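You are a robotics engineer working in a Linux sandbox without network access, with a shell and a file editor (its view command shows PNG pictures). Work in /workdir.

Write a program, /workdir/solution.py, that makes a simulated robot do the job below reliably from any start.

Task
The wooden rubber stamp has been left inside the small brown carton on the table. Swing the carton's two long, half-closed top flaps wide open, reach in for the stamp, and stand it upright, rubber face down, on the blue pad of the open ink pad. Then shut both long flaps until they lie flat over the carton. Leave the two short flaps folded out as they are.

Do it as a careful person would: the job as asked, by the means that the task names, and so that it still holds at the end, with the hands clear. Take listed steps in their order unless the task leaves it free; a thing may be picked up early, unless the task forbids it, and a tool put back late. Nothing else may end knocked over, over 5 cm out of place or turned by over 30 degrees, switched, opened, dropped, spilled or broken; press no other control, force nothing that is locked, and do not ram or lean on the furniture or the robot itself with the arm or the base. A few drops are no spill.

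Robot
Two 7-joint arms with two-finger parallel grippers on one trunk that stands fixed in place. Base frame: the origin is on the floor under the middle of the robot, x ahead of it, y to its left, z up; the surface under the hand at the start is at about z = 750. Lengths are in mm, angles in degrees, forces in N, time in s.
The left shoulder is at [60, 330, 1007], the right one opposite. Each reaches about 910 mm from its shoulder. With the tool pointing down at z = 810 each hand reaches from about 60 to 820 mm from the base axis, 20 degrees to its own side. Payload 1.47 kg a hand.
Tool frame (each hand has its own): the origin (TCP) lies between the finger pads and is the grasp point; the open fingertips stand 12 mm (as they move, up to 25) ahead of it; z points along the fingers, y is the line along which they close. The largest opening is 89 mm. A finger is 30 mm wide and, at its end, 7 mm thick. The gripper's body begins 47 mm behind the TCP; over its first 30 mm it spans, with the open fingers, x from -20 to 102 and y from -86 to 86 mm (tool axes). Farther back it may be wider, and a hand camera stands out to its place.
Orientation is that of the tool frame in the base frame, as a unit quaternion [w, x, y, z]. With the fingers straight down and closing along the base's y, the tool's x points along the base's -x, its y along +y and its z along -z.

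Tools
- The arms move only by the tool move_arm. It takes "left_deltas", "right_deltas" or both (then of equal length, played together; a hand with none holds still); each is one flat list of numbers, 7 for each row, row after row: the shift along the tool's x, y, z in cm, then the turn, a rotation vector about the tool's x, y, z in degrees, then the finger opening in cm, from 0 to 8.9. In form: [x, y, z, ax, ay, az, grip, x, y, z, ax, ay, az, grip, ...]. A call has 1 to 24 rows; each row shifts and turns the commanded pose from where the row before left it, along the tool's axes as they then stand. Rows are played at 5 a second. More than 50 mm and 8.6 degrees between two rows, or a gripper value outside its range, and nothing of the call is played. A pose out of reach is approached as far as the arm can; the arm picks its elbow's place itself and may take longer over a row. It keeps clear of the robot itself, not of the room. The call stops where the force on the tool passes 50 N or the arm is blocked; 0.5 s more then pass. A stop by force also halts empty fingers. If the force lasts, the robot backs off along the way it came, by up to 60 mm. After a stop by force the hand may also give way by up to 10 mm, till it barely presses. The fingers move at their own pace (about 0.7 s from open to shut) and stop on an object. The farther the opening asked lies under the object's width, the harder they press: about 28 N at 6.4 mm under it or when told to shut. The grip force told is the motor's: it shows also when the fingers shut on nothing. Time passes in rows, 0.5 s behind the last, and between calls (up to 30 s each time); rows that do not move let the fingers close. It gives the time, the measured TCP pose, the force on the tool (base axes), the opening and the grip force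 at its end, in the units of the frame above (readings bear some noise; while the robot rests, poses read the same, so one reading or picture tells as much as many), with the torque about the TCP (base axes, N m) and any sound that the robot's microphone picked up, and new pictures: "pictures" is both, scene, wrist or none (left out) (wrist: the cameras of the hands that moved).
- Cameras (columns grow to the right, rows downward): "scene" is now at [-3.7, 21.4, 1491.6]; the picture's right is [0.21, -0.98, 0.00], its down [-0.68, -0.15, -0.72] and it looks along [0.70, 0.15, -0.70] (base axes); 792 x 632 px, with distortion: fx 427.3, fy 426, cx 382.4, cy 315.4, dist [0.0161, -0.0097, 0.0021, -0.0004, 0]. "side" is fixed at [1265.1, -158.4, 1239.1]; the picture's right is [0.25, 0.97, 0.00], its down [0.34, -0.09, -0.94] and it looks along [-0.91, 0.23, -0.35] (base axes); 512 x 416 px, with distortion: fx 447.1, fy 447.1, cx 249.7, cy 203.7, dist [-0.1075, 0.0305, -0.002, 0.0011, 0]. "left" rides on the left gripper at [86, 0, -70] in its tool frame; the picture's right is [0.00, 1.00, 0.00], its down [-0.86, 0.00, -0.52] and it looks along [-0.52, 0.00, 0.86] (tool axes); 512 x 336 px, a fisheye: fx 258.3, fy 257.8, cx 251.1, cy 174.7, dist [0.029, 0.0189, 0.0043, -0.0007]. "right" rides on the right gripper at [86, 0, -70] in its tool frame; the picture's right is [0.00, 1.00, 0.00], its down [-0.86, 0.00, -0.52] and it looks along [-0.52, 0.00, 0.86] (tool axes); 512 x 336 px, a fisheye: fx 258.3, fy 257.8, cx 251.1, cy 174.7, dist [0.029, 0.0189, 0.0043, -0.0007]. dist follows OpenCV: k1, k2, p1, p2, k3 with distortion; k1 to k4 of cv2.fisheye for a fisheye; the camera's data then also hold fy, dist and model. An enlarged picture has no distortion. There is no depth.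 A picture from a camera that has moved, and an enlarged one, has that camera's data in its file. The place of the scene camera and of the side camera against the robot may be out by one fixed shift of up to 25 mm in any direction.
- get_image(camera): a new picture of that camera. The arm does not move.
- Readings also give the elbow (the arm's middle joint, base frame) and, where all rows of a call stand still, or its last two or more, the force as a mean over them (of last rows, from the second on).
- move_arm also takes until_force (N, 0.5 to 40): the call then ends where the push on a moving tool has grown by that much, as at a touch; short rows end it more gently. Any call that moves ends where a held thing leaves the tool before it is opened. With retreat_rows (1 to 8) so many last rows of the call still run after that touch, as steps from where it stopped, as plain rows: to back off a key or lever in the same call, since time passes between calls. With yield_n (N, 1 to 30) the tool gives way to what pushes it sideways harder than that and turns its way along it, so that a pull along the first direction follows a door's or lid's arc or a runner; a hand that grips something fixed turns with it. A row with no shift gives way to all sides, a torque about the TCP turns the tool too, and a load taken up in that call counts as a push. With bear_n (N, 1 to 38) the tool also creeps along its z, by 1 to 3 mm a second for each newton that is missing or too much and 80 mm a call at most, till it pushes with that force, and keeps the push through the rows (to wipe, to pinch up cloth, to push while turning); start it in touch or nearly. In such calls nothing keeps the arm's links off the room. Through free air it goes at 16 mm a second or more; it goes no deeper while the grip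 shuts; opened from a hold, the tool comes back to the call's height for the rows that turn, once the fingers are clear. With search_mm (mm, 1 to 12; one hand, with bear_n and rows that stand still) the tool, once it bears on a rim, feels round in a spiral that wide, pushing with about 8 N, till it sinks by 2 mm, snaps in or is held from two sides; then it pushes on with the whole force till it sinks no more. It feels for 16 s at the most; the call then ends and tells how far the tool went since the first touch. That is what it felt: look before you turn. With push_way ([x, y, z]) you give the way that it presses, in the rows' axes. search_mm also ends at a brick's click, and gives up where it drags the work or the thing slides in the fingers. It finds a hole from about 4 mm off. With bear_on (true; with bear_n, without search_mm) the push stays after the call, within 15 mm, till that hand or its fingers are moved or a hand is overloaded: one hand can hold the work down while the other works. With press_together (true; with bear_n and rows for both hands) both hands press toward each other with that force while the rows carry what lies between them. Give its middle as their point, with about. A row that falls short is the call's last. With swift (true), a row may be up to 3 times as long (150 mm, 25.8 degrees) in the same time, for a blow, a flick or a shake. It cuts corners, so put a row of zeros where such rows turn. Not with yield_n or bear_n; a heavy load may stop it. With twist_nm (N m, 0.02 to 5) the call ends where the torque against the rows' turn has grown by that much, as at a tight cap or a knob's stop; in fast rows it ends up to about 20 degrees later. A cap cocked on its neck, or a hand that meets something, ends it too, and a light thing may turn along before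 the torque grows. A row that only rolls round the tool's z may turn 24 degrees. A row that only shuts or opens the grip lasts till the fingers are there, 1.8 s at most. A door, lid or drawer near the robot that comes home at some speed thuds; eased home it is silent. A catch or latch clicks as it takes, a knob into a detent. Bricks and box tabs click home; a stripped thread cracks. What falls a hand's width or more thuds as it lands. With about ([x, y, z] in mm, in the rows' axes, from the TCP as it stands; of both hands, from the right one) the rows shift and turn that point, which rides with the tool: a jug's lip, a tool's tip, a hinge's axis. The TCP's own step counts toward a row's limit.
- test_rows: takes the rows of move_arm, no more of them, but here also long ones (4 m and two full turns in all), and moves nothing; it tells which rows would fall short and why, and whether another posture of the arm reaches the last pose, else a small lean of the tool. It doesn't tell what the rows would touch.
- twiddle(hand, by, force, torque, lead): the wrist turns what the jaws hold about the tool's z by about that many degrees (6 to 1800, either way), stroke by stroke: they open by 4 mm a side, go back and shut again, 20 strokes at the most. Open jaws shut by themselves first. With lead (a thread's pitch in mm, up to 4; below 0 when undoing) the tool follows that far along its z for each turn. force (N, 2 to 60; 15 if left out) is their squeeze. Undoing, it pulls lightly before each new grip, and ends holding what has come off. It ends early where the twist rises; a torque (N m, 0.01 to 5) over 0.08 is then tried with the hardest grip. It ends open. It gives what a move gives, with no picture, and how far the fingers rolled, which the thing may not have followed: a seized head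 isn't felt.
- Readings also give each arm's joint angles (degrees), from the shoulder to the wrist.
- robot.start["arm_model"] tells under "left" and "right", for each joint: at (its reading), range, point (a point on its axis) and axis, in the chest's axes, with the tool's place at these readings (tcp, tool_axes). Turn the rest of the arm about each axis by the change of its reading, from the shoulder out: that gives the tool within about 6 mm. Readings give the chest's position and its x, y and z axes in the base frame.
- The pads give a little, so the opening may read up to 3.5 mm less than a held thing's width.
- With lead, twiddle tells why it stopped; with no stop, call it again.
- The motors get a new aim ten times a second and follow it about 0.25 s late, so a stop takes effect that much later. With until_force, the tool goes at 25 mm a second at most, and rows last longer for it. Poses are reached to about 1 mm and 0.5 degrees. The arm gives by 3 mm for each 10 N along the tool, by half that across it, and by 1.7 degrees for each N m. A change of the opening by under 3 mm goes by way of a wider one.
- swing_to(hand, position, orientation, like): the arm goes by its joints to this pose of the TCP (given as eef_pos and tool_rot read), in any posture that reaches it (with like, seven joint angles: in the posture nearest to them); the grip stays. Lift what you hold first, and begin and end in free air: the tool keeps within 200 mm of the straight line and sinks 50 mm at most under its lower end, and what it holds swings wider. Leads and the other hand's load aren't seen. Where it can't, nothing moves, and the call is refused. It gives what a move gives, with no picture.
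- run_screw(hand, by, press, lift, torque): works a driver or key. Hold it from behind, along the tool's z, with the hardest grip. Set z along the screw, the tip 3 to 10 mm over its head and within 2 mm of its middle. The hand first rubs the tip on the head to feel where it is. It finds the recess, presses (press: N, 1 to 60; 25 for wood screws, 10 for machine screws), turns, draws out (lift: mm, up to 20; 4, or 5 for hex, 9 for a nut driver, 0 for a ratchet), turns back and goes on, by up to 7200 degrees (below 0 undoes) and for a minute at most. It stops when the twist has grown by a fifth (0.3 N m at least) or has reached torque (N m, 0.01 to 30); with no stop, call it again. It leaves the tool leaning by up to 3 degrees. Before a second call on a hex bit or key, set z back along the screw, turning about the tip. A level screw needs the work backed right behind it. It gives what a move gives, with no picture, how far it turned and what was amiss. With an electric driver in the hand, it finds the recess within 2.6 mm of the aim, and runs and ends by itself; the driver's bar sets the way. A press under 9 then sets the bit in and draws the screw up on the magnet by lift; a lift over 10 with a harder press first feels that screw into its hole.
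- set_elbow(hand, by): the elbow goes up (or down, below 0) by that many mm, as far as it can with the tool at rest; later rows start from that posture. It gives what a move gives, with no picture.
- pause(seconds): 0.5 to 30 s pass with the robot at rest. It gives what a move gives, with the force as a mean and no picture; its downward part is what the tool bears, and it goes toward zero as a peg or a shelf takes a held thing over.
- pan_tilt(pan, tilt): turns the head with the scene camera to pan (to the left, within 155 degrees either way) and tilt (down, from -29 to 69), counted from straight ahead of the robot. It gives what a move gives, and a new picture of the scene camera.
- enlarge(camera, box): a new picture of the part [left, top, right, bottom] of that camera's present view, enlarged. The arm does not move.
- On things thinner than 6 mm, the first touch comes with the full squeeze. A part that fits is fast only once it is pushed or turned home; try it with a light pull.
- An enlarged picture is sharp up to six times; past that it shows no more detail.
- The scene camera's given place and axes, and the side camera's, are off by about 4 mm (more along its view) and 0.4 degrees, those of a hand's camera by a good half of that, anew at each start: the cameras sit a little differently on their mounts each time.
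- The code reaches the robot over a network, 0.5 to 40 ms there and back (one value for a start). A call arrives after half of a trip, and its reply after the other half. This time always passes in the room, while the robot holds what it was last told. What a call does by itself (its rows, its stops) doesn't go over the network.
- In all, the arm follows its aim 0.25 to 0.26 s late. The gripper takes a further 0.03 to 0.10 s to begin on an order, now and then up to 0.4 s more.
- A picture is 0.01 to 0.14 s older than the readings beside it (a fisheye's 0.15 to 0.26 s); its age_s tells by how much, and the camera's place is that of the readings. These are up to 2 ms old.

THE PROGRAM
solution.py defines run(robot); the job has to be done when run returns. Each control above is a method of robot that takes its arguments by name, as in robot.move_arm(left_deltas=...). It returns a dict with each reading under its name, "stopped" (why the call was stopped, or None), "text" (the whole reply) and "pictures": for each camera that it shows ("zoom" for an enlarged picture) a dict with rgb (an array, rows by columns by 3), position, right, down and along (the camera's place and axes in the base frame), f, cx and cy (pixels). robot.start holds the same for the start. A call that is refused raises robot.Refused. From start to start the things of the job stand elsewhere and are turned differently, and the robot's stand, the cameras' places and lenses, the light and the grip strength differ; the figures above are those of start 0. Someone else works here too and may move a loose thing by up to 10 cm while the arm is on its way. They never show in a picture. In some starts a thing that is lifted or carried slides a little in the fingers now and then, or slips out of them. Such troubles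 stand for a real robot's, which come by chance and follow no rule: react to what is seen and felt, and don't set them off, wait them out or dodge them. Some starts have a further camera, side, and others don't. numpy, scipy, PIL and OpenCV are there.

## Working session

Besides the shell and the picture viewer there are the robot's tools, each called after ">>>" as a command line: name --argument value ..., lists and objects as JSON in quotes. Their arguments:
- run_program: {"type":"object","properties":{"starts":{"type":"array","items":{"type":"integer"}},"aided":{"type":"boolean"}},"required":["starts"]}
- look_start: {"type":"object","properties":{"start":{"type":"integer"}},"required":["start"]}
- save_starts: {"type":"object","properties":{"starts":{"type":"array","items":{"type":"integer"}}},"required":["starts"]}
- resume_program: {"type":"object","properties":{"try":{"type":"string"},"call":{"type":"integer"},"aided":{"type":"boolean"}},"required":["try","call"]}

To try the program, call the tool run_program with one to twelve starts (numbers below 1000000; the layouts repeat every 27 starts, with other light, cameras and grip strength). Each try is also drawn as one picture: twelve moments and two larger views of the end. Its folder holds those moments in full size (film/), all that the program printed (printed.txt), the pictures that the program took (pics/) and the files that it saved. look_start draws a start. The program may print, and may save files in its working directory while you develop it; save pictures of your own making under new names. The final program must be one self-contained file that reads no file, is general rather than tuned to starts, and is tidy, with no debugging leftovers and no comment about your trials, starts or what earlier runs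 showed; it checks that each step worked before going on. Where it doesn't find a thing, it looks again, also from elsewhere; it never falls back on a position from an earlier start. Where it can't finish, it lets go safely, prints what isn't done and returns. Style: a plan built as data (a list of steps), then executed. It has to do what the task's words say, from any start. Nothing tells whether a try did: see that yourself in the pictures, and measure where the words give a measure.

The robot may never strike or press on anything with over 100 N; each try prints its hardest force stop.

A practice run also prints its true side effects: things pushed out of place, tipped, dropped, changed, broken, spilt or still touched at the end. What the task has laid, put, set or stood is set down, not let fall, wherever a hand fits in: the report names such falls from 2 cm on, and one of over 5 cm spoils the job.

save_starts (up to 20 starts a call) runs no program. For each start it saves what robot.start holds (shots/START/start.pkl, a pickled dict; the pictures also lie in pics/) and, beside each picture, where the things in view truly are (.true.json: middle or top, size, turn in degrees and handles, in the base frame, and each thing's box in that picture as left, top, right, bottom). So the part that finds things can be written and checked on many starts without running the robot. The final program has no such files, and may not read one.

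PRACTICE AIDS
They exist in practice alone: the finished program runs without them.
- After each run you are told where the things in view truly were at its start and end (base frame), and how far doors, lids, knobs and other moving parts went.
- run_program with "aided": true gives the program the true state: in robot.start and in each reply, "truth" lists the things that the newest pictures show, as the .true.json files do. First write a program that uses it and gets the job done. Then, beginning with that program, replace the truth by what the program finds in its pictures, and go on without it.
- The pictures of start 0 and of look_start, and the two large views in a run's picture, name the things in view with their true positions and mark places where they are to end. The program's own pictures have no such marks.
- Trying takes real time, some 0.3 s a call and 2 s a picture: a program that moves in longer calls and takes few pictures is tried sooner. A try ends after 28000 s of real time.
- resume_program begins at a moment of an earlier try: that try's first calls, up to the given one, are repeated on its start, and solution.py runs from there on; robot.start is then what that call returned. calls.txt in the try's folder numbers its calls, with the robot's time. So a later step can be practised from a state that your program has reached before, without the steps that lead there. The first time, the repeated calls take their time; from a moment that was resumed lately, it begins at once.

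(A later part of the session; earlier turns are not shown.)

View /workdir/runs/039_start982141/film/07_158s.png

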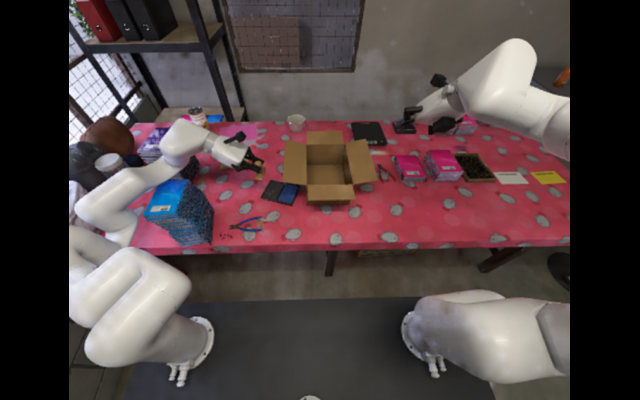

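View /workdir/runs/039_start982141/film/08_189s.png

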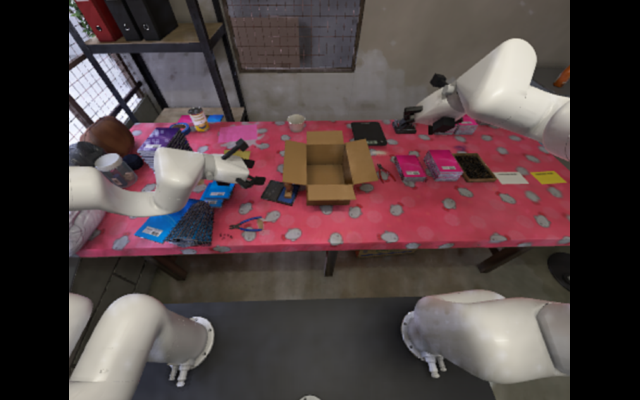

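```bash
cd /workdir && cat dev/src/4_robot.py dev/src/3_planning.py
```

```text
# ---------------------------------------------------------------------------------------------
# The robot

MOST_ROWS = 24
# An arm's easy posture: the elbow up, the wrist high in front, the hand's camera looking down.
EASY_JOINTS = (20, -40, -8, 138, -7, 50)
EASY_WRIST = np.array([370.0, 300.0, 1320.0])
LOOKING_DOWN = tool_turn(0, 31)
LOWEST_ELBOW = 1150.0


def easy_pose(side, tool):
    """The tool so turned, with the wrist high in front of its shoulder."""
    return moved(tool, EASY_WRIST * (1, side, 1) + WRIST_BEHIND * tool[:3, 2] - place_of(tool))


class Arms:
    """Moves the hands to poses in the base frame and keeps their latest readings."""

    def __init__(self, robot):
        self.robot, self.readings = robot, robot.start
        self.openings = {side: WIDEST for side in HANDS}
        self.bumps = ()

    def pose(self, side):
        w, x, y, z = self.readings[f"{HANDS[side]}_tool_rot"]
        pose = shift(*self.readings[f"{HANDS[side]}_eef_pos"])
        pose[:3, :3] = Rotation.from_quat([x, y, z, w]).as_matrix()
        return pose

    def width(self, side):
        return self.readings[f"{HANDS[side]}_gripper_width"]

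    def boxes(self):
        """Both hands as they stand."""
        return np.concatenate([self.pose(side) @ hand_boxes(self.width(side)) for side in HANDS])

    def _rows(self, side, poses):
        """The argument of move_arm that leads a hand from the first pose through the others."""
        rows = []
        for a, b in zip(poses, poses[1:]):
            offset, turn = difference(a, b)
            rows += [*offset @ a[:3, :3] / 10, *turn, self.openings[side] / 10]
        return {f"{HANDS[side]}_deltas": [float(value) for value in rows]}

    def reaches(self, side, path):
        """Whether the arm can follow the path from its present posture."""
        picks = np.unique(np.linspace(0, len(path) - 1, MOST_ROWS).round().astype(int))
        rows = self._rows(side, [self.pose(side), *np.array(path)[picks]])
        return "short" not in self.robot.test_rows(**rows)["text"]

    def follow(self, paths, stride=40.0, **options):
        """Moves each hand along its path, in step. Returns why they stopped early, or None."""
        paths = {side: subdivide([self.pose(side), *path, path[-1]], stride, min(7.0, stride / 2))
                 for side, path in paths.items()}
        shares = np.linspace(0, 1, max(map(len, paths.values())))
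        for first in range(0, len(shares), MOST_ROWS):
            rows, ends = {}, {}
            for side, path in paths.items():
                part = path[(shares[first:first + MOST_ROWS] * (len(path) - 1)).round().astype(int)]
                rows.update(self._rows(side, [self.pose(side), *part]))
                ends[side] = part[-1]
            self.readings = self.robot.move_arm(**rows, pictures="none", **options)
            if self.readings["stopped"]:
                return self.readings["stopped"]
            if any(differ(end, self.pose(side), 8, 3) for side, end in ends.items()):
                return "the hand fell short of its aim"
        return None

    def move(self, paths, stride=40.0, **options):
        """Follows paths on which nothing is expected to stop the hands."""
        trouble = self.follow(paths, stride, **options)
        if trouble:
            self.bumps += tuple(map(self.pose, paths))
            raise Snag(trouble)

    @contextmanager
    def reaching_in(self, side, way):
        """Takes the hand in along a way out, and back out from wherever it has got to."""
        def depth(poses):
            return np.linalg.norm(place_of(poses) - place_of(way[-1]), axis=-1)

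        try:
            self.move({side: way[-2::-1]}, 20, until_force=5)
            yield
        finally:
            self.follow({side: way[depth(way) <= depth(self.pose(side))]}, 22)

    def feel_along(self, side, path):
        """Follows a path down; the fingers may meet the ground a little before its end."""
        try:
            self.move({side: path}, 10, until_force=4)
        except Snag:
            if differ(self.pose(side), path[-1], KNOB_RADIUS, 5):
                raise
            self.move({side: [moved(self.pose(side), 3 * UP)]})

    def bear_down(self, side, tool):
        """Lowers the hand to about this pose, until it or what it holds bears lightly."""
        self.move({side: [moved(tool, HOVER * UP)]}, 15, until_force=3)
        if not self.follow({side: [moved(tool, -22 * UP)]}, 3, until_force=2.5):
            raise Snag("there was nothing to bear on")

    def grip(self, side, opening):
        """Opens or shuts the fingers where the hand stands."""
        if opening != self.openings[side]:
            self.openings[side] = opening
            self.follow({side: [self.pose(side)]})

    def twisted(self, side):
        """Whether the arm has wound itself far from its easy posture."""
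        joints = self.readings[f"{HANDS[side]}_joint angles"]
        return abs(joints[2]) > 60 or abs(joints[4]) > 90 or joints[5] < 0

    def raise_elbow(self, side):
        """Keeps the forearm off tall things when the elbow has swung out and down."""
        if self.readings[f"{HANDS[side]}_elbow"][2] < LOWEST_ELBOW:
            self.readings = self.robot.set_elbow(hand=HANDS[side], by=130)

    def swing(self, side, tool, roll=0.0):
        """Goes by the joints to a pose high over the table, in the easiest posture for it."""
        x, y, z, w = Rotation.from_matrix(tool[:3, :3]).as_quat().tolist()
        self.readings = self.robot.swing_to(hand=HANDS[side], position=place_of(tool).tolist(),
                                            orientation=[w, x, y, z], like=[*EASY_JOINTS, roll])
        if self.readings["stopped"]:
            raise Snag(self.readings["stopped"])

    def _crossing(self, side, target, room, parts):
        """The lowest path to the target that rises, passes over all in its way, and sinks."""
        start = self.pose(side)
        for level in np.arange(min(start[2, 3], target[2, 3]), RIM + 320, 15):
            ends = [moved(pose, max(0, level - pose[2, 3]) * UP) for pose in (start, target)]
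            if room.clearance(subdivide(ends, 15, 8), parts).min() >= 18:
                return [*ends, target]
        raise Snag("there is no free way for the hand")

    def travel(self, side, target, room, load=NO_BOXES, then=()):
        """Goes through free air to the target, in a posture that can also do the path 'then'."""
        def change_posture(turn, roll):
            self.follow({side: self._crossing(side, easy_pose(side, self.pose(side)), room, parts)})
            if self.readings["stopped"]:
                raise Snag(self.readings["stopped"])
            if self.pose(side)[2, 3] > RIM + 160:
                with suppress(self.robot.Refused):
                    self.swing(side, easy_pose(side, turn), roll)

        parts = np.concatenate([hand_boxes(self.width(side)), load])
        if self.twisted(side) and not len(load):
            change_posture(LOOKING_DOWN, 0.0)
        for roll in (0.0, 140.0, -140.0, None):
            path = self._crossing(side, target, room, parts)
            if self.reaches(side, [*path, *then]):
                self.move({side: path})
                return self.raise_elbow(side)
            if roll is None:
                self.bumps += (target,)
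                raise Snag(f"the {HANDS[side]} arm can't reach there")
            change_posture(target, roll)


class Cameras:
    """Takes pictures, and works out where a hand must be for its camera to see a place."""

    def __init__(self, robot, arms):
        self.robot, self.arms = robot, arms
        self.first = {name: View(picture, arms.boxes())
                      for name, picture in robot.start["pictures"].items()}
        self.mounts = {side: np.linalg.inv(arms.pose(side)) @ self.first[name].pose
                       for side, name in HANDS.items()}

    def from_hands(self, sides=tuple(HANDS)):
        """New wide pictures from the hands."""
        return [View(self.robot.get_image(camera=name)["pictures"][name], self.arms.boxes())
                for name in map(HANDS.get, sides)]

    def from_head(self, pan, tilt):
        """A new picture from the head, turned so."""
        reply = self.robot.pan_tilt(pan=pan, tilt=tilt)
        return View(reply["pictures"]["scene"], self.arms.boxes())

    def close_up(self, side, points):
        """An enlarged picture of the part of a hand camera's view that holds the points."""
        lens = self.first[HANDS[side]]
        here = self.arms.pose(side) @ self.mounts[side]
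        pixels = lens.project(carry(lens.pose @ np.linalg.inv(here), points.reshape(-1, 3)))
        low = pixels.min(0).clip(0, lens.size - 60)
        high = pixels.max(0).clip(low + 60, lens.size)
        reply = self.robot.enlarge(camera=HANDS[side], box=[int(v) for v in (*low, *high)])
        return View(reply["pictures"]["zoom"], self.arms.boxes())


# ---------------------------------------------------------------------------------------------
# Planning: where the hand has room, and how to push a flap and hold the stamp

# The left shoulder, the wrist's place against the TCP, and its distances from the shoulder.
SHOULDER = np.array([60.0, 330.0, 1007.0])
WRIST_BEHIND, WRIST_ASIDE, LONGEST_REACH, SHORTEST_REACH = 247.0, 76.0, 632.0, 215.0
# The lengths of upper arm and forearm, and the angle by which the forearm is cranked.
UPPER_ARM, FOREARM, CRANK = 298.0, 351.0, 13.0
# The free space beyond which more is no gain, and how far a loose flap may be brushed aside.
AMPLE, GRAZE = 25.0, 9.0
# The fingers' opening on the way to the knob, and the angle past which a flap leans outward.
GRASP_OPENING, UPRIGHT = 48.0, 100.0
# The height from which a hand feels its way down onto a thing.
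HOVER = 16.0


@dataclass(frozen=True)
class Room:
    """What the hand must keep off: modelled boxes, the heights of all else, and past bumps."""
    boxes: np.ndarray
    heights: HeightMap
    bumps: tuple = ()

    def misgiving(self, tools):
        """The cost of tool poses that are like those in which a hand has met something unseen."""
        count = sum((np.linalg.norm(place_of(tools) - place_of(bump), axis=-1) < 150)
                    & (tools[:, :3, 2] @ bump[:3, 2] > 0.94) for bump in self.bumps)
        return np.where(count < 3, 3.0 * count, np.inf)

    def clearance(self, tools, parts, sweeps=0.0):
        """The free space, up to AMPLE, round parts in tool axes as each tool moves by its sweep."""
        placed, sweeps = tools[:, None] @ parts, np.broadcast_to(sweeps, place_of(tools).shape)
        skin = carry(parts, grid(*[(-1, 0, 1)] * 3)).reshape(-1, 3)
        points = carry(np.array([tools, moved(tools, sweeps)]), skin)
        free = (points[..., 2] - self.heights.at(points)).min((0, 2)).clip(None, AMPLE)
        low, high = bounds_of(placed, sweeps[:, None])
        for obstacle, least, most in zip(self.boxes, *bounds_of(self.boxes)):
            near = ((low < most + AMPLE) & (high > least - AMPLE)).all(-1)
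            pose, part = np.nonzero(near & (free > 0)[:, None])
            np.minimum.at(free, pose, separation(placed[pose, part], obstacle, sweeps[pose]))
        return free


def crowding(clearance, least=3.0):
    """The cost of having only so much free space."""
    return np.where(clearance < least, np.inf, ((18 - clearance).clip(0) / 8) ** 2)


def strain(side, tools, laden=False):
    """The cost to an arm of taking these tool poses; infinite where they are out of reach.

    A wrist that is bent back may flip over, which is hard to undo with a laden hand.
    """
    along = tools[..., :3, 2]
    arm = place_of(tools) - WRIST_BEHIND * along - SHOULDER * (1, side, 1)
    ahead = (arm * along).sum(-1)
    aside = np.linalg.norm(arm - ahead[..., None] * along, axis=-1) - WRIST_ASIDE
    reach = np.hypot(ahead, aside)
    askew = wrap(heading_of(tools[..., :3, 0] + along) - heading_of(arm))
    across = (-side * tools[..., 1, 3] - 60).clip(0)
    cosine = ((reach ** 2 + FOREARM ** 2 - UPPER_ARM ** 2) / (2 * reach * FOREARM)).clip(-1, 1)
    bent_back = (np.degrees(np.arccos(cosine) - np.arctan2(aside, ahead)) + CRANK).clip(0)
    cost = (((reach - 570).clip(0) / 30) ** 2 + ((330 - reach).clip(0) / 70) ** 2
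            + (askew / 75) ** 2 + (across / 110) ** 2 + laden * (bent_back / 6) ** 2)
    return np.where((reach > LONGEST_REACH) | (reach < SHORTEST_REACH), np.inf, cost)


def camera_at(eye, target, heading=0.0):
    """The pose of a camera that looks at the target, with the heading at its picture's top."""
    along = unit(np.asarray(target, float) - eye)
    right = unit(np.cross(along, spin("z", heading)[:3, 0]))
    camera = shift(*eye)
    camera[:3, :3] = np.column_stack([right, np.cross(along, right), along])
    return camera


def plan_look(side, mount, points, room, parts, tool, shunned):
    """A pose near the tool's, away from shunned eyes, whose camera shows the points, or None."""
    target = points.mean(0)
    leans = (0, 12, -12, 25, -25, 40)
    heading, lean, distance = grid(range(-150, 151, 30), leans, (290, 350, 410)).T
    eyes = place_of(shift(*target) @ spin("z", heading) @ spin("y", -lean) @ shift(0, 0, distance))
    cameras = np.array([camera_at(eye, target, way) for eye, way in zip(eyes, heading)])
    tools = cameras @ np.linalg.inv(mount)
    hidden = np.array([1 - in_sight(eye, points, room.boxes).mean() for eye in eyes])
    turn = np.array([np.linalg.norm(difference(tool, other)[1]) for other in tools])
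    cost = (strain(side, tools) + crowding(room.clearance(tools, parts), 18) + 12 * hidden
            + ((lean + 4) / 24) ** 2 + (distance - 290) / 100 + (turn / 90) ** 2)
    for eye in shunned:
        cost += 8 * (np.linalg.norm(eyes - eye, axis=-1) < 90)
    return tools[cost.argmin()] if np.isfinite(cost.min()) else None


@dataclass(frozen=True)
class Push:
    """A way to swing a flap with shut fingers: from hover, through entry, along the arc."""
    cost: float
    side: int
    hover: np.ndarray
    entry: np.ndarray
    arc: np.ndarray


def finger_points():
    """Points along the edges of the shut fingers, in the tool's axes."""
    edges = grid((-1, 1), (-1, 1), np.linspace(-1, 1, 30))
    return carry(hand_boxes(0)[:FINGER_BOXES], edges).reshape(-1, 3)


def touching(carton, flap, angle, turn, station, opening):
    """The tool pose, with the given turn, at which the fingers touch a flap near its free edge."""
    frame = carton.flap_frame(flap, angle)
    points = carry(turn, finger_points()) @ frame[:3, :3]
    overlap = np.interp(angle, (42, 90), (14.5, 20)) if opening else 24.0
    innermost = points[:, 1].max()
    depth = points[points[:, 1] > innermost - overlap, 2]
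    local = (station * flap, overlap - FLAP_DEPTH - innermost,
             -depth.max() if opening else CARD - depth.min())
    return moved(turn, carry(frame, np.array([local]))[0])


def plan_push(carton, flap, goal, room, sides):
    """The best way for one of the hands to swing a flap, in a room without the long flaps.

    These give way, so that a graze against them only adds to the cost.
    """
    start = carton.angle(flap)
    opening = goal > start
    if opening or start < UPRIGHT:
        stances = [(0, 35), (0, 25), (0, 15), (0, 45), (60 * flap, 55), (90 * flap, 55)]
        stations = (-10, -55)
    else:
        stances = [(-heading * flap, tilt) for tilt in (55, 62) for heading in (60, 45, 75, 90)]
        stations = (-15, -60, 30, 70)
    angles = np.linspace(start, goal, 2 + int(abs(goal - start) / 12))
    parts, pushes = hand_boxes(0), []
    other_flap = replace(room, boxes=carton.boxes[[FLAP_INDEX[-flap]]])
    for (rank, stance), (place, station) in product(enumerate(stances), enumerate(stations)):
        turn = tool_turn(carton.yaw + stance[0], stance[1])
        arc = np.array([touching(carton, flap, angle, turn, station, opening) for angle in angles])
        length, along = carton.frame[:3, 0], turn[:3, 2]
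        across = unit(np.cross(length, along))
        outward = carton.flap_frame(flap, start)[:3, 2]
        if start < UPRIGHT and not opening:
            across = outward
        entry = moved(arc[0], 9 * across * np.sign(across @ outward) * (-1 if opening else 1))
        hover = moved(entry, -70 * along)
        tools = np.concatenate([subdivide([hover, entry], 20, 90), arc[angles > 15]])
        flaps = carton.flap_frame(flap, angles) @ LONG_FLAP
        off_flap = separation(arc[:, None] @ parts[FINGER_BOXES:], flaps[:, None]).min()
        off_flaps = min(off_flap, other_flap.clearance(tools, parts).min())
        cost = (0.3 * rank + 0.3 * place + crowding(room.clearance(tools, parts).min())
                + crowding(off_flaps + GRAZE))
        pushes += [Push(cost + strain(side, tools).max() + (side != flap), side, hover, entry, arc)
                   for side in sides]
    best = min(pushes, key=lambda push: push.cost)
    if not np.isfinite(best.cost):
        raise Snag(f"no hand has room to swing the {HANDS[flap]} flap")
    return best


def off_block(holds, opening, sweeps=np.zeros(3)):
    """How far the hand stays from the stamp's block, for poses and sweeps in the stamp's axes."""
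    parts = holds[:, None] @ hand_boxes(opening)
    return separation(parts, STAMP_BLOCK, sweeps[..., None, :]).min(1)


def knob_holds():
    """The ways to hold the knob, in the stamp's axes, that keep the hand off the block."""
    tilts = (*range(-130, -60, 10), *range(-60, 30, 15), *range(30, 131, 10))
    heading, skew, tilt = grid(range(0, 360, 10), (0, 15, -15), tilts).T
    holds = (shift(0, 0, KNOB_HEIGHT) @ spin("z", heading) @ spin("x", skew) @ tool_turn(0, tilt)
             @ shift(0, 0, -6))
    return holds[off_block(holds, 2 * KNOB_RADIUS) > 1]


HOLDS = knob_holds()


def holds_on(stamp, gap=3.5):
    """The tool poses of all holds on a resting stamp, raised to keep the pads off the ground."""
    tools = stamp @ HOLDS
    ground = knob_of(stamp)[2] - (KNOB_HEIGHT if stamp[2, 2] > 0.7 else KNOB_RADIUS)
    pads = carry(tools[:, None] @ hand_boxes(2 * KNOB_RADIUS)[:2], CORNERS)
    lift = (ground + gap - pads[..., 2].min((1, 2))).clip(0, 13)
    return moved(tools, lift[:, None] * UP)


def ways_out(tools):
    """For each tool pose two ways off a stamp, of three poses each: straight up, or back first."""
    back = -unit(tools[:, :3, 2] * (1, 1, 0))
    up = np.broadcast_to(UP, back.shape)
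    offsets = np.array([[45 * up, 100 * up, 150 * up],
                        [50 * back + 22 * up, 105 * back + 22 * up, 110 * back + 90 * up]])
    return moved(tools[:, None, None], np.moveaxis(offsets, 2, 0))


def rate_holds(stamps, tools, room, slack=-4.0):
    """For tool poses at resting stamps: the costs, by hand, pose and way out.

    The slack is added to the free space round the stamp, which must not catch on a flap's edge.
    """
    stamps, ways = np.broadcast_to(stamps, tools.shape), ways_out(tools)
    tilt = np.degrees(np.arccos((-tools[:, 2, 2]).clip(-1, 1)))
    camera_below = (-tools[:, 2, 0]).clip(0)
    awkward = (((tilt - 28) / 30) ** 2 + 3 * camera_below + (6 * tools[:, 2, 1]) ** 2
               + room.misgiving(tools))
    costs = np.array([np.maximum(strain(side, tools, laden=True)[:, None],
                                 strain(side, ways[:, :, -1], laden=True))
                      for side in HANDS]) + awkward[:, None] + (0, 1)
    worth = np.flatnonzero((tilt < 75) & np.isfinite(costs).any((0, 2)))
    parts, free = hand_boxes(GRASP_OPENING), np.zeros((len(tools), 2))
    free[worth] = room.clearance(tools[worth], parts, HOVER * UP)[:, None]
    ends = place_of(ways) - place_of(tools)[:, None, None]
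    sweeps = np.diff(ends, axis=2, prepend=0)
    for way, leg in product(range(2), range(3)):
        worth = np.flatnonzero(free[:, way] > 0)
        end, back = ends[worth, way, leg], -sweeps[worth, way, leg]
        round_stamp = room.clearance(moved(stamps[worth], end), STAMP_BOXES, back * (leg > 0))
        free[worth, way] = np.min([free[worth, way], round_stamp + slack,
                                   room.clearance(ways[worth, way, leg], parts, back)], 0)
    worth, way = np.nonzero(free > 0)
    into = np.linalg.inv(stamps[worth])
    holds, starts = into @ tools[worth], into @ ways[worth, way, 0]
    free[worth, way] *= off_block(holds, GRASP_OPENING, place_of(starts) - place_of(holds)) > 2
    return costs + crowding(free)


def hold_costs(stamp, room):
    """The costs of the holds on a resting stamp, by hand and hold."""
    return rate_holds(stamp, holds_on(stamp), room).min(2)


def drags(stamp, goal, room):
    """Yields the cost, the hand, its pose and its pull, for ways to slide the stamp to a goal."""
    faces = carry(stamp @ STAMP_BLOCK, np.concatenate([np.eye(3), -np.eye(3)]))
    way, axis = np.append(goal - middle_of(stamp)[:2], 0), stamp[:3, 2]
    # A block that is to go first is pressed behind its edge, so that it doesn't roll over.
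    contact = faces[faces[:, 2].argmax()] + 12 * max(0, -unit(way) @ axis) * axis
    if axis @ UP > 0.9:
        contact = knob_of(stamp) + KNOB_RADIUS * UP
    heading, skew, tilt = grid(range(0, 360, 15), range(-40, 41, 10), range(-20, 51, 10)).T
    turns = spin("z", heading) @ spin("x", skew) @ tool_turn(0, tilt)
    tips = carry(turns, grid((-15, 15), (-7, 7), [25]))
    touches = moved(turns, contact - np.average(tips, 1, np.exp(-tips[..., [2, 2, 2]])))
    way[:2] = goal - contact[:2]
    for length in (70, 45, 25):
        pull = unit(way) * min(length, np.linalg.norm(way))
        blocked = room.clearance(moved(stamp, pull / 2 + 8 * UP)[None], STAMP_BOXES, pull / 2) < -2
        tools = moved(touches, np.array([[along * pull + height * UP]
                                         for along, height in grid((0, 1), range(0, 151, 50))]))
        free = np.min([room.clearance(stage, hand_boxes(0)) for stage in tools], 0)
        costs = (crowding(free) + (tilt ** 2 + skew ** 2) / 900 + np.linalg.norm(way) / 50
                 + length * np.where(blocked, 0.5, -0.1))
        for side in HANDS:
            total = costs + strain(side, tools).max(0)
            yield total.min(), side, touches[total.argmin()], pull


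def plan_drag(stamp, goals, room):
    """The hand, its pose with shut fingertips on the stamp, and a pull toward one of the goals."""
    options = chain.from_iterable(drags(stamp, goal, room) for goal in goals)
    cost, *drag = min(options, key=itemgetter(0), default=[np.inf])
    if not np.isfinite(cost):
        raise Snag("no hand has room to get at the stamp")
    return drag


class Route:
    """The places to put the stamp next: on the pad, or on a free spot to take a new hold there."""
    REGRIP, NEXT_SPOT, SAG = 9.0, 4.0, 4.0
    ASKEW = np.array([0, 10, -10, 18, -18] * 2)

    def __init__(self, pad, spots, room):
        self.room, self.spots = room, spots
        self.stands = pad @ spin("z", self.ASKEW + np.repeat([0, 180], 5))
        self.blemishes = (self.ASKEW / 10) ** 2

    @cached_property
    def finishing(self):
        """The costs of standing the stamp on the pad, by hand and hold."""
        return np.min([hold_costs(stand, self.room) + blemish
                       for stand, blemish in zip(self.stands, self.blemishes)], 0)

    @cached_property
    def detours(self):
        """The poses on free spots, the cost from each on, and the cost from each hold on."""
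        centred = [moved(pose, -middle_of(pose) * (1, 1, 0)) for pose in POSTURES]
        rests = np.array([shift(*spot, TABLE) @ spin("z", yaw) @ pose
                          for spot, yaw, pose in product(self.spots, range(0, 360, 45), centred)])
        costs, from_hold = np.array([hold_costs(rest, self.room) for rest in rests]), self.finishing
        ranks = np.arange(len(rests)) * len(self.spots) // len(rests)
        for _ in range(3):
            from_rest = self.REGRIP + self.NEXT_SPOT * ranks + (costs + from_hold).min((1, 2))
            from_hold = np.minimum(from_hold, (costs + from_rest[:, None, None]).min(0))
        return rests, from_rest, from_hold

    def take(self, stamp):
        """The hand, the tool pose and the way out with which to pick the stamp up, or None."""
        tools = holds_on(stamp)
        picking = rate_holds(stamp, tools, self.room, slack=6)
        costs = picking + self.finishing[..., None]
        if self.spots and costs.min() > picking.min() + self.REGRIP:
            costs = picking + self.detours[2][..., None]
        if not np.isfinite(costs).any():
            return None
        hand, hold, way = np.unravel_index(costs.argmin(), costs.shape)
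        return list(HANDS)[hand], holds_on(stamp, gap=1.0)[hold], ways_out(tools)[hold, way]

    def put(self, side, held):
        """The stamp's pose and the way in, for a stamp that is held so in the tool's axes."""
        def best_of(stamps, onward):
            aloft = moved(stamps, self.SAG * UP)
            tools = aloft @ np.linalg.inv(held)
            costs = rate_holds(aloft, tools, self.room)[list(HANDS).index(side)] + onward[:, None]
            place, way = np.unravel_index(costs.argmin(), costs.shape)
            return costs.min(), stamps[place], ways_out(tools)[place, way]

        options = [best_of(self.stands, self.blemishes)]
        if self.spots and options[0][0] > self.REGRIP:
            options.append(best_of(*self.detours[:2]))
        cost, stamp, way = min(options, key=itemgetter(0))
        if not np.isfinite(cost):
            raise Snag("there is no room to put the stamp down as it is held")
        return stamp, way
```

```bash
cd /workdir && cat dev/src/5_steps.py
```

```text
# ---------------------------------------------------------------------------------------------
# What is known of the things, and how more is found out

# The height and the places (for the left hand) from which the hands look over the table.
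WATCH_HEIGHT = 1200.0
LOOKOUTS = ((540, 300), (600, 160), (600, 480), (420, 160))
# How far round a place the stamp is sought in one picture, and how far in all.
CLOSE_REACH, WIDE_REACH, FARTHEST_ROLL = 60.0, 120.0, 450.0
# What the first search is for: a carton with half-shut flaps, anywhere round the table's middle.
SOUGHT_CARTON = Carton(*np.mean(WORK_AREA, 1), yaw=0.0, left=45.0, right=45.0)


def has_moved(before, after, length, angle):
    """Whether two poses differ by that much, for a thing that looks the same from behind."""
    return all(differ(before, after @ spin("z", turn), length, angle) for turn in (0, 180))


class Job:
    """The places of carton, ink pad and stamp as last seen, and the means to see them anew."""

    def __init__(self, robot):
        self.arms = Arms(robot)
        self.cameras = Cameras(robot, self.arms)
        self.heights = HeightMap()
        self.carton = self.pad = self.stamp = None
        self.holder = self.held = None
        self.last_places = []
        self.was_set_down = False
        self.doubted = {}

    def room(self, side=None, flaps=True, stamp=True):
        """What a hand must keep off, with or without the long flaps and the resting stamp."""
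        boxes = [NO_BOXES]
        if self.carton:
            boxes.append(self.carton.boxes if flaps else self.carton.frame @ CARTON_BODY)
        if self.pad is not None:
            boxes.append([self.pad @ PAD_CASE])
        if stamp and self.stamp is not None:
            boxes.append(self.stamp @ STAMP_BOXES)
        if side:
            boxes.append(self.arms.pose(-side) @ hand_boxes(self.arms.width(-side)))
        return Room(np.concatenate(boxes), self.heights, self.arms.bumps)

    def free_spots(self):
        return self.heights.free_spots(self.carton, self.pad)

    def stamp_inside(self):
        return within(self.carton.frame, middle_of(self.stamp)[None], CARTON_HALF).all()

    def load(self, side):
        """The boxes of what a hand holds, in its own axes."""
        return self.held @ STAMP_BOXES if side == self.holder else NO_BOXES

    def in_turn(self, sides=tuple(HANDS)):
        """The hands in an order that frees each one's way home: the one farther across first."""
        middle = self.carton.y if self.carton else 0.0
        return sorted(sides, key=lambda side: side * (self.arms.pose(side)[1, 3] - middle))

    def aim_camera(self, side, eye, target):
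        """Takes an empty hand, with its fingers open, to where its camera has this view."""
        tool = camera_at(np.array(eye, float), target) @ np.linalg.inv(self.cameras.mounts[side])
        if differ(self.arms.pose(side), tool, 25, 10):
            self.arms.travel(side, tool, self.room(side), self.load(side))
        if side != self.holder:
            self.arms.grip(side, WIDEST)

    def watch(self, side, beyond=-np.inf):
        """Parks a hand high on its own side of the carton, at least so far out, facing it."""
        x = min(self.carton.x - 40, 590)
        y = side * min(max(side * self.carton.y + 175, beyond), 600)
        self.aim_camera(side, (x, y, WATCH_HEIGHT), (x, y - side * 60, RIM))

    def go(self, side, tool, then=(), alone=True):
        """Takes a hand through free air to a pose, once the other hand has made way."""
        farthest = max(-side * (pose @ shift(0, 0, back))[1, 3]
                       for pose in (tool, *then) for back in (0, -WRIST_BEHIND))
        _, y, z = place_of(self.arms.pose(-side))
        if alone and (-side * y < farthest + 190 or z < RIM + 150):
            self.watch(-side, farthest + 290)
        self.arms.travel(side, tool, self.room(side), self.load(side), then)

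    def close_ups(self, middle, core, reach):
        """Yields two enlarged pictures of all within reach of a place, with its core unhidden."""
        side = self.holder or (LEFT if middle[1] > self.pad_divide() else RIGHT)
        points = middle + lattice(*np.outer(core, (-1, 1)), 15).reshape(-1, 3)
        around = middle + CORNERS * (reach, reach, 30)
        parts = np.concatenate([hand_boxes(WIDEST), hand_boxes(0), self.load(side)])
        shunned = []
        for _ in range(2):
            tool = plan_look(side, self.cameras.mounts[side], points, self.room(stamp=False),
                             parts, self.arms.pose(side), shunned)
            if tool is None:
                return
            self.go(side, tool)
            if side != self.holder:
                self.arms.grip(side, WIDEST)
            view = self.cameras.close_up(side, around).past(self.arms.pose(side) @ self.load(side))
            shunned.append(view.eye)
            yield view

    def pad_divide(self):
        """The y that parts the hands' fields; the hand on the pad's side gets the carton too."""
        if self.pad is None:
            return 0.0
        return self.carton.y + (-1 if self.pad[1, 3] > self.carton.y else 1) * CARTON_WIDTH / 2

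    def sweep(self):
        """Yields new wide pictures of the table, from one pair of lookouts after another."""
        for x, y in LOOKOUTS:
            for side in self.in_turn():
                self.aim_camera(side, (x, side * y, WATCH_HEIGHT), (x, side * y, TABLE))
            yield self.cameras.from_hands()
        yield [self.cameras.from_head(pan, 48) for pan in (-25, 25)]

    def see_carton(self, flaps=tuple(HANDS)):
        """Measures the carton from both sides, searching if need be, and returns those views."""
        sweep = self.sweep()
        while True:
            if self.carton:
                for side in self.in_turn():
                    self.watch(side)
                views = self.cameras.from_hands()
                carton = fit_carton(views, self.carton, flaps)
                if carton:
                    self.carton = carton
                    return views
            views = next(sweep, None)
            if views is None:
                raise NotFound("the carton isn't seen")
            self.carton = spot_carton(views, self.carton or SOUGHT_CARTON, 400) or self.carton

    def check_carton(self):
        """Makes sure, from where the hands are, that the carton still stands where it did."""
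        before = self.carton
        self.carton = fit_carton(self.cameras.from_hands(), before, ()) or before
        if has_moved(before.frame, self.carton.frame, 10, 3):
            raise Snag("the carton has moved")

    def doubt(self, thing, pose):
        """Breaks off for a fresh look at a thing, unless one has already borne this pose out."""
        earlier, self.doubted[thing] = self.doubted.get(thing), pose
        if earlier is None or has_moved(earlier, pose, 10, 12):
            raise Snag(f"the {thing} isn't seen where it was")

    def pad_in(self, view, pad):
        """The pad as a view shows it at about that pose, past carton and stamp, or None."""
        stamp = NO_BOXES if self.stamp is None else self.stamp @ STAMP_BOXES
        return fit_pad(view.past(np.concatenate([self.carton.boxes, stamp])), pad)

    def pad_stayed(self, view):
        """Whether a view shows the pad where it was."""
        pad = self.pad_in(view, self.pad)
        return pad is not None and not has_moved(self.pad, pad, 7, 8)

    def see_pad(self, overviews=()):
        """Measures the pad from close by: where it was, else wherever something like it shows."""
        def leads():
            yield self.pad
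            for views in chain([overviews], self.sweep()):
                yield spot_pad([view.past(self.carton.boxes) for view in views], WORK_AREA)

        for lead in (lead for lead in leads() if lead is not None):
            for view in self.close_ups(place_of(lead), (40, 40), 160):
                pad = self.pad_in(view, lead)
                if pad is None or has_moved(lead, pad, 7, 8):
                    pad = spot_pad([view.past(self.carton.boxes)], square_round(lead[:2, 3], 130))
                    pad = None if pad is None else self.pad_in(view, pad)
                if pad is not None:
                    self.pad = pad
                    return
        raise NotFound("the ink pad isn't seen")

    def stamp_leads(self):
        """Yields places for the stamp: its last ones, then on or under flaps and on the table."""
        def distance(lead):
            return min(np.linalg.norm((lead - origin)[:2]) for origin in origins)

        origins = self.last_places or [place_of(self.carton.frame) + 30 * UP]
        yield from origins
        self.see_carton()
        visited = []
        leads = [np.append(ground[:2, 3], level + 26)
                 for ground, _ in self.carton.grounds for level in (ground[2, 3], TABLE)]
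        for views in self.sweep():
            leads += [blob for view in views for blob in
                      spot_blobs(view.past(self.carton.boxes), "brown", WORK_AREA, TABLE + 20, 45)]
            for lead in sorted(leads, key=distance):
                if (distance(lead) < FARTHEST_ROLL and self.heights.at(lead) < lead[2]
                        and all(np.linalg.norm(lead - other) > 45 for other in visited)):
                    visited.append(lead)
                    yield lead

    def sightings(self, lead, reach):
        """Yields likeness, pose and view of all like the stamp near a place, also from closer."""
        grounds = [(self.pad, PAD_HALF + 5), (shift(0, 0, TABLE), np.array([np.inf, np.inf])),
                   *self.carton.grounds]
        for view in self.close_ups(lead, (reach / 2, 30), reach + 20):
            likeness, stamp = find_stamp(view, lead, reach, grounds, self.carton.boxes)
            if likeness > LIKELY:
                yield likeness, stamp, view
                if reach > CLOSE_REACH:
                    yield from self.sightings(middle_of(stamp), CLOSE_REACH)

    def see_stamp(self):
        """Measures the resting stamp; a faint sighting counts once another view bears it out."""
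        self.stamp, earlier, found = None, [], []
        for likeness, stamp, view in chain.from_iterable(self.sightings(lead, WIDE_REACH)
                                                         for lead in self.stamp_leads()):
            if likeness > CERTAIN or any(
                    differ(eye, view.pose, 60, 30) and not has_moved(other, stamp, 8, 15)
                    for other, eye in earlier):
                found.append((likeness, stamp, view))
                if likeness > CONVINCING:
                    break
            earlier.append((stamp, view.pose))
        if not found:
            raise NotFound("the stamp isn't seen")
        _, self.stamp, view = max(found, key=itemgetter(0))
        self.last_places = [middle_of(self.stamp)]
        return view


# ---------------------------------------------------------------------------------------------
# The steps

# Angles of the long flaps.
WIDE_OPEN, OPEN_ENOUGH, FOLDED_IN, FLAT_ENOUGH = 167.0, 155.0, 72.0, 6.0
# How often a step searches the whole table before it gives up.
MOST_SEARCHES = 4


def survey(job):
    """Brings the arms into their working posture and finds the carton, the pad and the rest."""
    for side in HANDS:
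        job.arms.swing(side, easy_pose(side, LOOKING_DOWN))
    views = [*job.cameras.first.values(), *job.cameras.from_hands()]
    job.carton = spot_carton(views, SOUGHT_CARTON, 400)
    views += job.see_carton()
    job.see_pad(views)
    views += job.cameras.from_hands([LEFT if job.pad[1, 3] > job.carton.y else RIGHT])
    by_hand = [view for view in views if view.picture.get("model") == "fisheye"]
    job.heights.carve(by_hand, job.carton, job.pad)


def swing_flaps(job, flaps, goal):
    """Pushes long flaps to the goal angle with shut fingers, one hand to a flap, all at once."""
    arms, pushes = job.arms, {}
    for flap in flaps:
        sides = HANDS if len(flaps) == 1 else [flap]
        push = plan_push(job.carton, flap, goal, job.room(flaps=False), sides)
        pushes[push.side] = push
    for side in job.in_turn(pushes):
        push = pushes[side]
        arms.grip(side, 0)
        job.go(side, push.hover, then=[push.entry, *push.arc], alone=len(pushes) == 1)
    job.check_carton()
    try:
        arms.move({side: [push.entry] for side, push in pushes.items()}, 15, until_force=4)
        if goal > 0:
            arms.follow({side: push.arc for side, push in pushes.items()}, 10, until_force=3)
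        else:
            arms.move({side: push.arc[:-1] for side, push in pushes.items()}, 10, until_force=3)
            arms.follow({side: [push.arc[-1], moved(push.arc[-1], -7 * UP)]
                         for side, push in pushes.items()}, 2, until_force=3.5)
        for flap in flaps:
            job.carton = job.carton.with_angle(flap, goal)
    finally:
        arms.follow({side: [arms.pose(side) @ shift(0, 0, -70)] for side in pushes}, 25)


def flaps_between(job, least, most):
    """The long flaps that stand within these angles, the wider open one first."""
    flaps = sorted(HANDS, key=job.carton.angle, reverse=True)
    return [flap for flap in flaps if least <= job.carton.angle(flap) <= most]


def open_flap(job):
    """Swings the next long flap wide open."""
    swing_flaps(job, flaps_between(job, 0, OPEN_ENOUGH)[:1], WIDE_OPEN)


def shut_flap(job):
    """Folds open flaps in together, lest the empty carton tip; else presses one flap down."""
    folded_out = flaps_between(job, UPRIGHT, FLAP_LIMIT)
    if folded_out:
        swing_flaps(job, folded_out, FOLDED_IN)
    else:
        swing_flaps(job, flaps_between(job, FLAT_ENOUGH, UPRIGHT)[-1:], 0.0)


def has_slipped(job):
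    """Whether the held stamp has left the fingers; if so, notes where to look for it."""
    side = job.holder
    if job.arms.width(side) > NECK_RADIUS:
        return False
    job.holder = None
    job.last_places.insert(0, np.append(job.arms.pose(side)[:2, 3], TABLE + 20))
    return True


def drag_stamp(job):
    """Presses lightly on the stamp's block and slides it toward a place with more room."""
    arms, middle = job.arms, middle_of(job.stamp)
    if job.stamp_inside():
        ends = carry(job.carton.frame, grid((-20, 20), [0], [0]))[:, :2]
        goals = [max(ends, key=lambda end: np.linalg.norm(end - middle[:2]))]
    else:
        goals = job.free_spots()
    side, touch, pull = plan_drag(job.stamp, goals, job.room(stamp=False))
    arms.grip(side, 0)
    job.go(side, moved(touch, 150 * UP), then=[touch, moved(touch, pull)])
    try:
        arms.bear_down(side, touch)
        for pose in subdivide([arms.pose(side), moved(arms.pose(side), pull)], 15, 1):
            arms.move({side: [pose]}, 4, bear_n=3, push_way=(-pose[2, :3]).tolist())
    finally:
        arms.follow({side: [moved(arms.pose(side), 150 * UP)]}, 25)


def make_room(job):
    """Swings flaps out of the way, wide open or else up and in; failing that, drags the stamp."""
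    if job.stamp_inside():
        flaps, goal = flaps_between(job, 0, OPEN_ENOUGH)[:1], WIDE_OPEN
    else:
        flaps, goal = flaps_between(job, UPRIGHT, FLAP_LIMIT), FOLDED_IN
    if flaps and knob_of(job.stamp)[2] < RIM:
        swing_flaps(job, flaps, goal)
    else:
        drag_stamp(job)
    job.see_carton()


def pick_stamp(job, side, tool, way):
    """Takes the stamp by its knob, and makes sure on the way down that it is still there."""
    def look_again():
        view = job.cameras.close_up(side, middle_of(job.stamp) + 50 * CORNERS)
        stamp = track_stamp(view, job.stamp, job.carton.boxes)
        if stamp is not None:
            return stamp
        if in_sight(view.eye, carry(job.stamp @ STAMP_BOXES[[0, 2]], 0.6 * CORNERS),
                    job.carton.boxes).all():
            job.doubt("stamp", job.stamp)
        return job.stamp

    arms = job.arms
    job.go(side, way[-1], then=[*way[::-1], tool])
    arms.grip(side, GRASP_OPENING)
    if job.stamp_inside():
        job.check_carton()
    look_again()
    with arms.reaching_in(side, way):
        stamp = look_again()
        approach = moved(np.array([way[0], tool]), knob_of(stamp) - knob_of(job.stamp))
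        arms.feel_along(side, approach)
        arms.grip(side, 0)
        if abs(arms.width(side) - 2 * KNOB_RADIUS) > 6:
            arms.grip(side, GRASP_OPENING)
            raise Snag("the fingers missed the knob")
        job.holder, job.held = side, np.linalg.inv(arms.pose(side)) @ stamp
        job.stamp, job.was_set_down = None, False


def check_grip(job):
    """Makes sure that the stamp is still between the fingers."""
    if has_slipped(job):
        raise Snag("the stamp has slipped out")


def check_aim(job, stamp):
    """Measures how the stamp sits in the fingers, and that the pad it is meant for has stayed."""
    check_grip(job)
    side, before = job.holder, job.held
    tool = job.arms.pose(side)
    view = job.cameras.close_up(side, carry(tool @ before, CORNERS * (65, 65, 40) + 20 * UP))
    seen = fit_held_stamp([view], tool @ before, tool, job.carton.boxes)
    if seen is not None:
        job.held = np.linalg.inv(tool) @ seen
    if has_moved(before, job.held, 12, 10):
        raise Snag("the stamp has slid in the fingers")
    if (within(job.pad, place_of(stamp)[None], PAD_HALF).all()
            and not job.pad_stayed(view.past(tool @ job.load(side)))):
        job.doubt("ink pad", job.pad)


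def set_down(job, stamp, way):
    """Lowers the held stamp into this pose until it bears, lets go and draws the hand back."""
    arms, side = job.arms, job.holder
    job.go(side, way[-1], then=[*way[::-1], stamp @ np.linalg.inv(job.held)])
    check_grip(job)
    with arms.reaching_in(side, way):
        check_aim(job, stamp)
        arms.bear_down(side, stamp @ np.linalg.inv(job.held))
        check_grip(job)
        arms.grip(side, GRASP_OPENING + 4)
        job.holder, job.last_places = None, [middle_of(stamp)]
        job.stamp, job.was_set_down = stamp, True


def move_stamp(job):
    """Takes the stamp to the pad, or to a free spot if it needs a new hold for that."""
    route = Route(job.pad, job.free_spots(), job.room(stamp=False))
    if not job.holder:
        grasp = route.take(job.stamp)
        if grasp is None:
            return make_room(job)
        pick_stamp(job, *grasp)
    check_grip(job)
    set_down(job, *route.put(job.holder, job.held))


def look_at_stamp(job):
    """Measures the stamp unless it is held, and the pad unless that can wait."""
    if job.holder and not has_slipped(job):
        if job.pad is job.doubted.get("ink pad"):
            job.see_pad()
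        return
    view = job.see_stamp()
    if not job.stamp_inside() and not job.pad_stayed(view):
        job.see_pad()


def stamp_stands(job):
    """Whether the stamp was set down, and stands upright with all its face on the blue pad."""
    return (job.was_set_down and job.stamp[2, 2] > 0.98
            and within(job.pad, carry(job.stamp @ STAMP_FACE, CORNERS), PAD_HALF - 4).all())


def let_go(job):
    """Lowers the held stamp until it bears, on a free spot if there is one, and leaves it there."""
    arms, side = job.arms, job.holder
    for spot in job.free_spots():
        with suppress(Snag):
            aside = spot - middle_of(arms.pose(side) @ job.held)[:2]
            job.go(side, moved(arms.pose(side), (*aside, 0)))
            break
    above = arms.pose(side)
    arms.follow({side: [moved(above, (TABLE - above[2, 3]) * UP)]}, 10, until_force=3)
    arms.grip(side, GRASP_OPENING)
    job.holder = None
    arms.move({side: [above]}, 20)


def hands_clear(job):
    """Whether both hands are well above all that stands on the table."""
    return all(job.arms.pose(side)[2, 3] > RIM + 150 for side in HANDS)


def raise_hands(job):
    """Lifts low hands straight up."""
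    for side in HANDS:
        hand = job.arms.pose(side)
        job.arms.move({side: [moved(hand, max(0, RIM + 170 - hand[2, 3]) * UP)]})


@dataclass(frozen=True)
class Step:
    """A goal: look, and while the goal isn't met, act and look again."""
    goal: str
    met: Callable
    act: Callable
    look: Callable = None
    attempts: int = 8


PLAN = [
    Step("find the carton and the ink pad", lambda job: job.heights.bare.any(), survey),
    Step("swing both long flaps wide open", lambda job: not flaps_between(job, 0, OPEN_ENOUGH),
         open_flap, Job.see_carton),
    Step("stand the stamp on the ink pad", stamp_stands, move_stamp, look_at_stamp, attempts=14),
    Step("shut both long flaps", lambda job: not flaps_between(job, FLAT_ENOUGH, FLAP_LIMIT),
         shut_flap, Job.see_carton),
    Step("leave the stamp standing on the ink pad", stamp_stands, move_stamp, look_at_stamp),
]
WIND_UP = [
    Step("let go of the stamp", lambda job: not job.holder, let_go),
    Step("take the hands clear", hands_clear, raise_hands),
]


def carry_out(step, job, setbacks):
    """Works at a step until its goal is met, and tells whether it is."""
    vain_searches = 0
    for attempt in range(step.attempts + 1):
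        try:
            if step.look:
                step.look(job)
            if step.met(job):
                return True
            if attempt < step.attempts:
                step.act(job)
        except setbacks as setback:
            print(f"{step.goal}: {setback}")
            vain_searches += isinstance(setback, NotFound)
        if vain_searches == MOST_SEARCHES:
            break
    return False


def run(robot):
    """Carries out the plan as far as it succeeds, winds up, and tells what is left undone."""
    succeeds = partial(carry_out, job=Job(robot), setbacks=(Snag, robot.Refused))
    undone = list(dropwhile(succeeds, PLAN))
    undone += [step for step in WIND_UP if not succeeds(step)]
    print(f"Not done: {'; '.join(step.goal for step in undone)}." if undone else "Done.")
```

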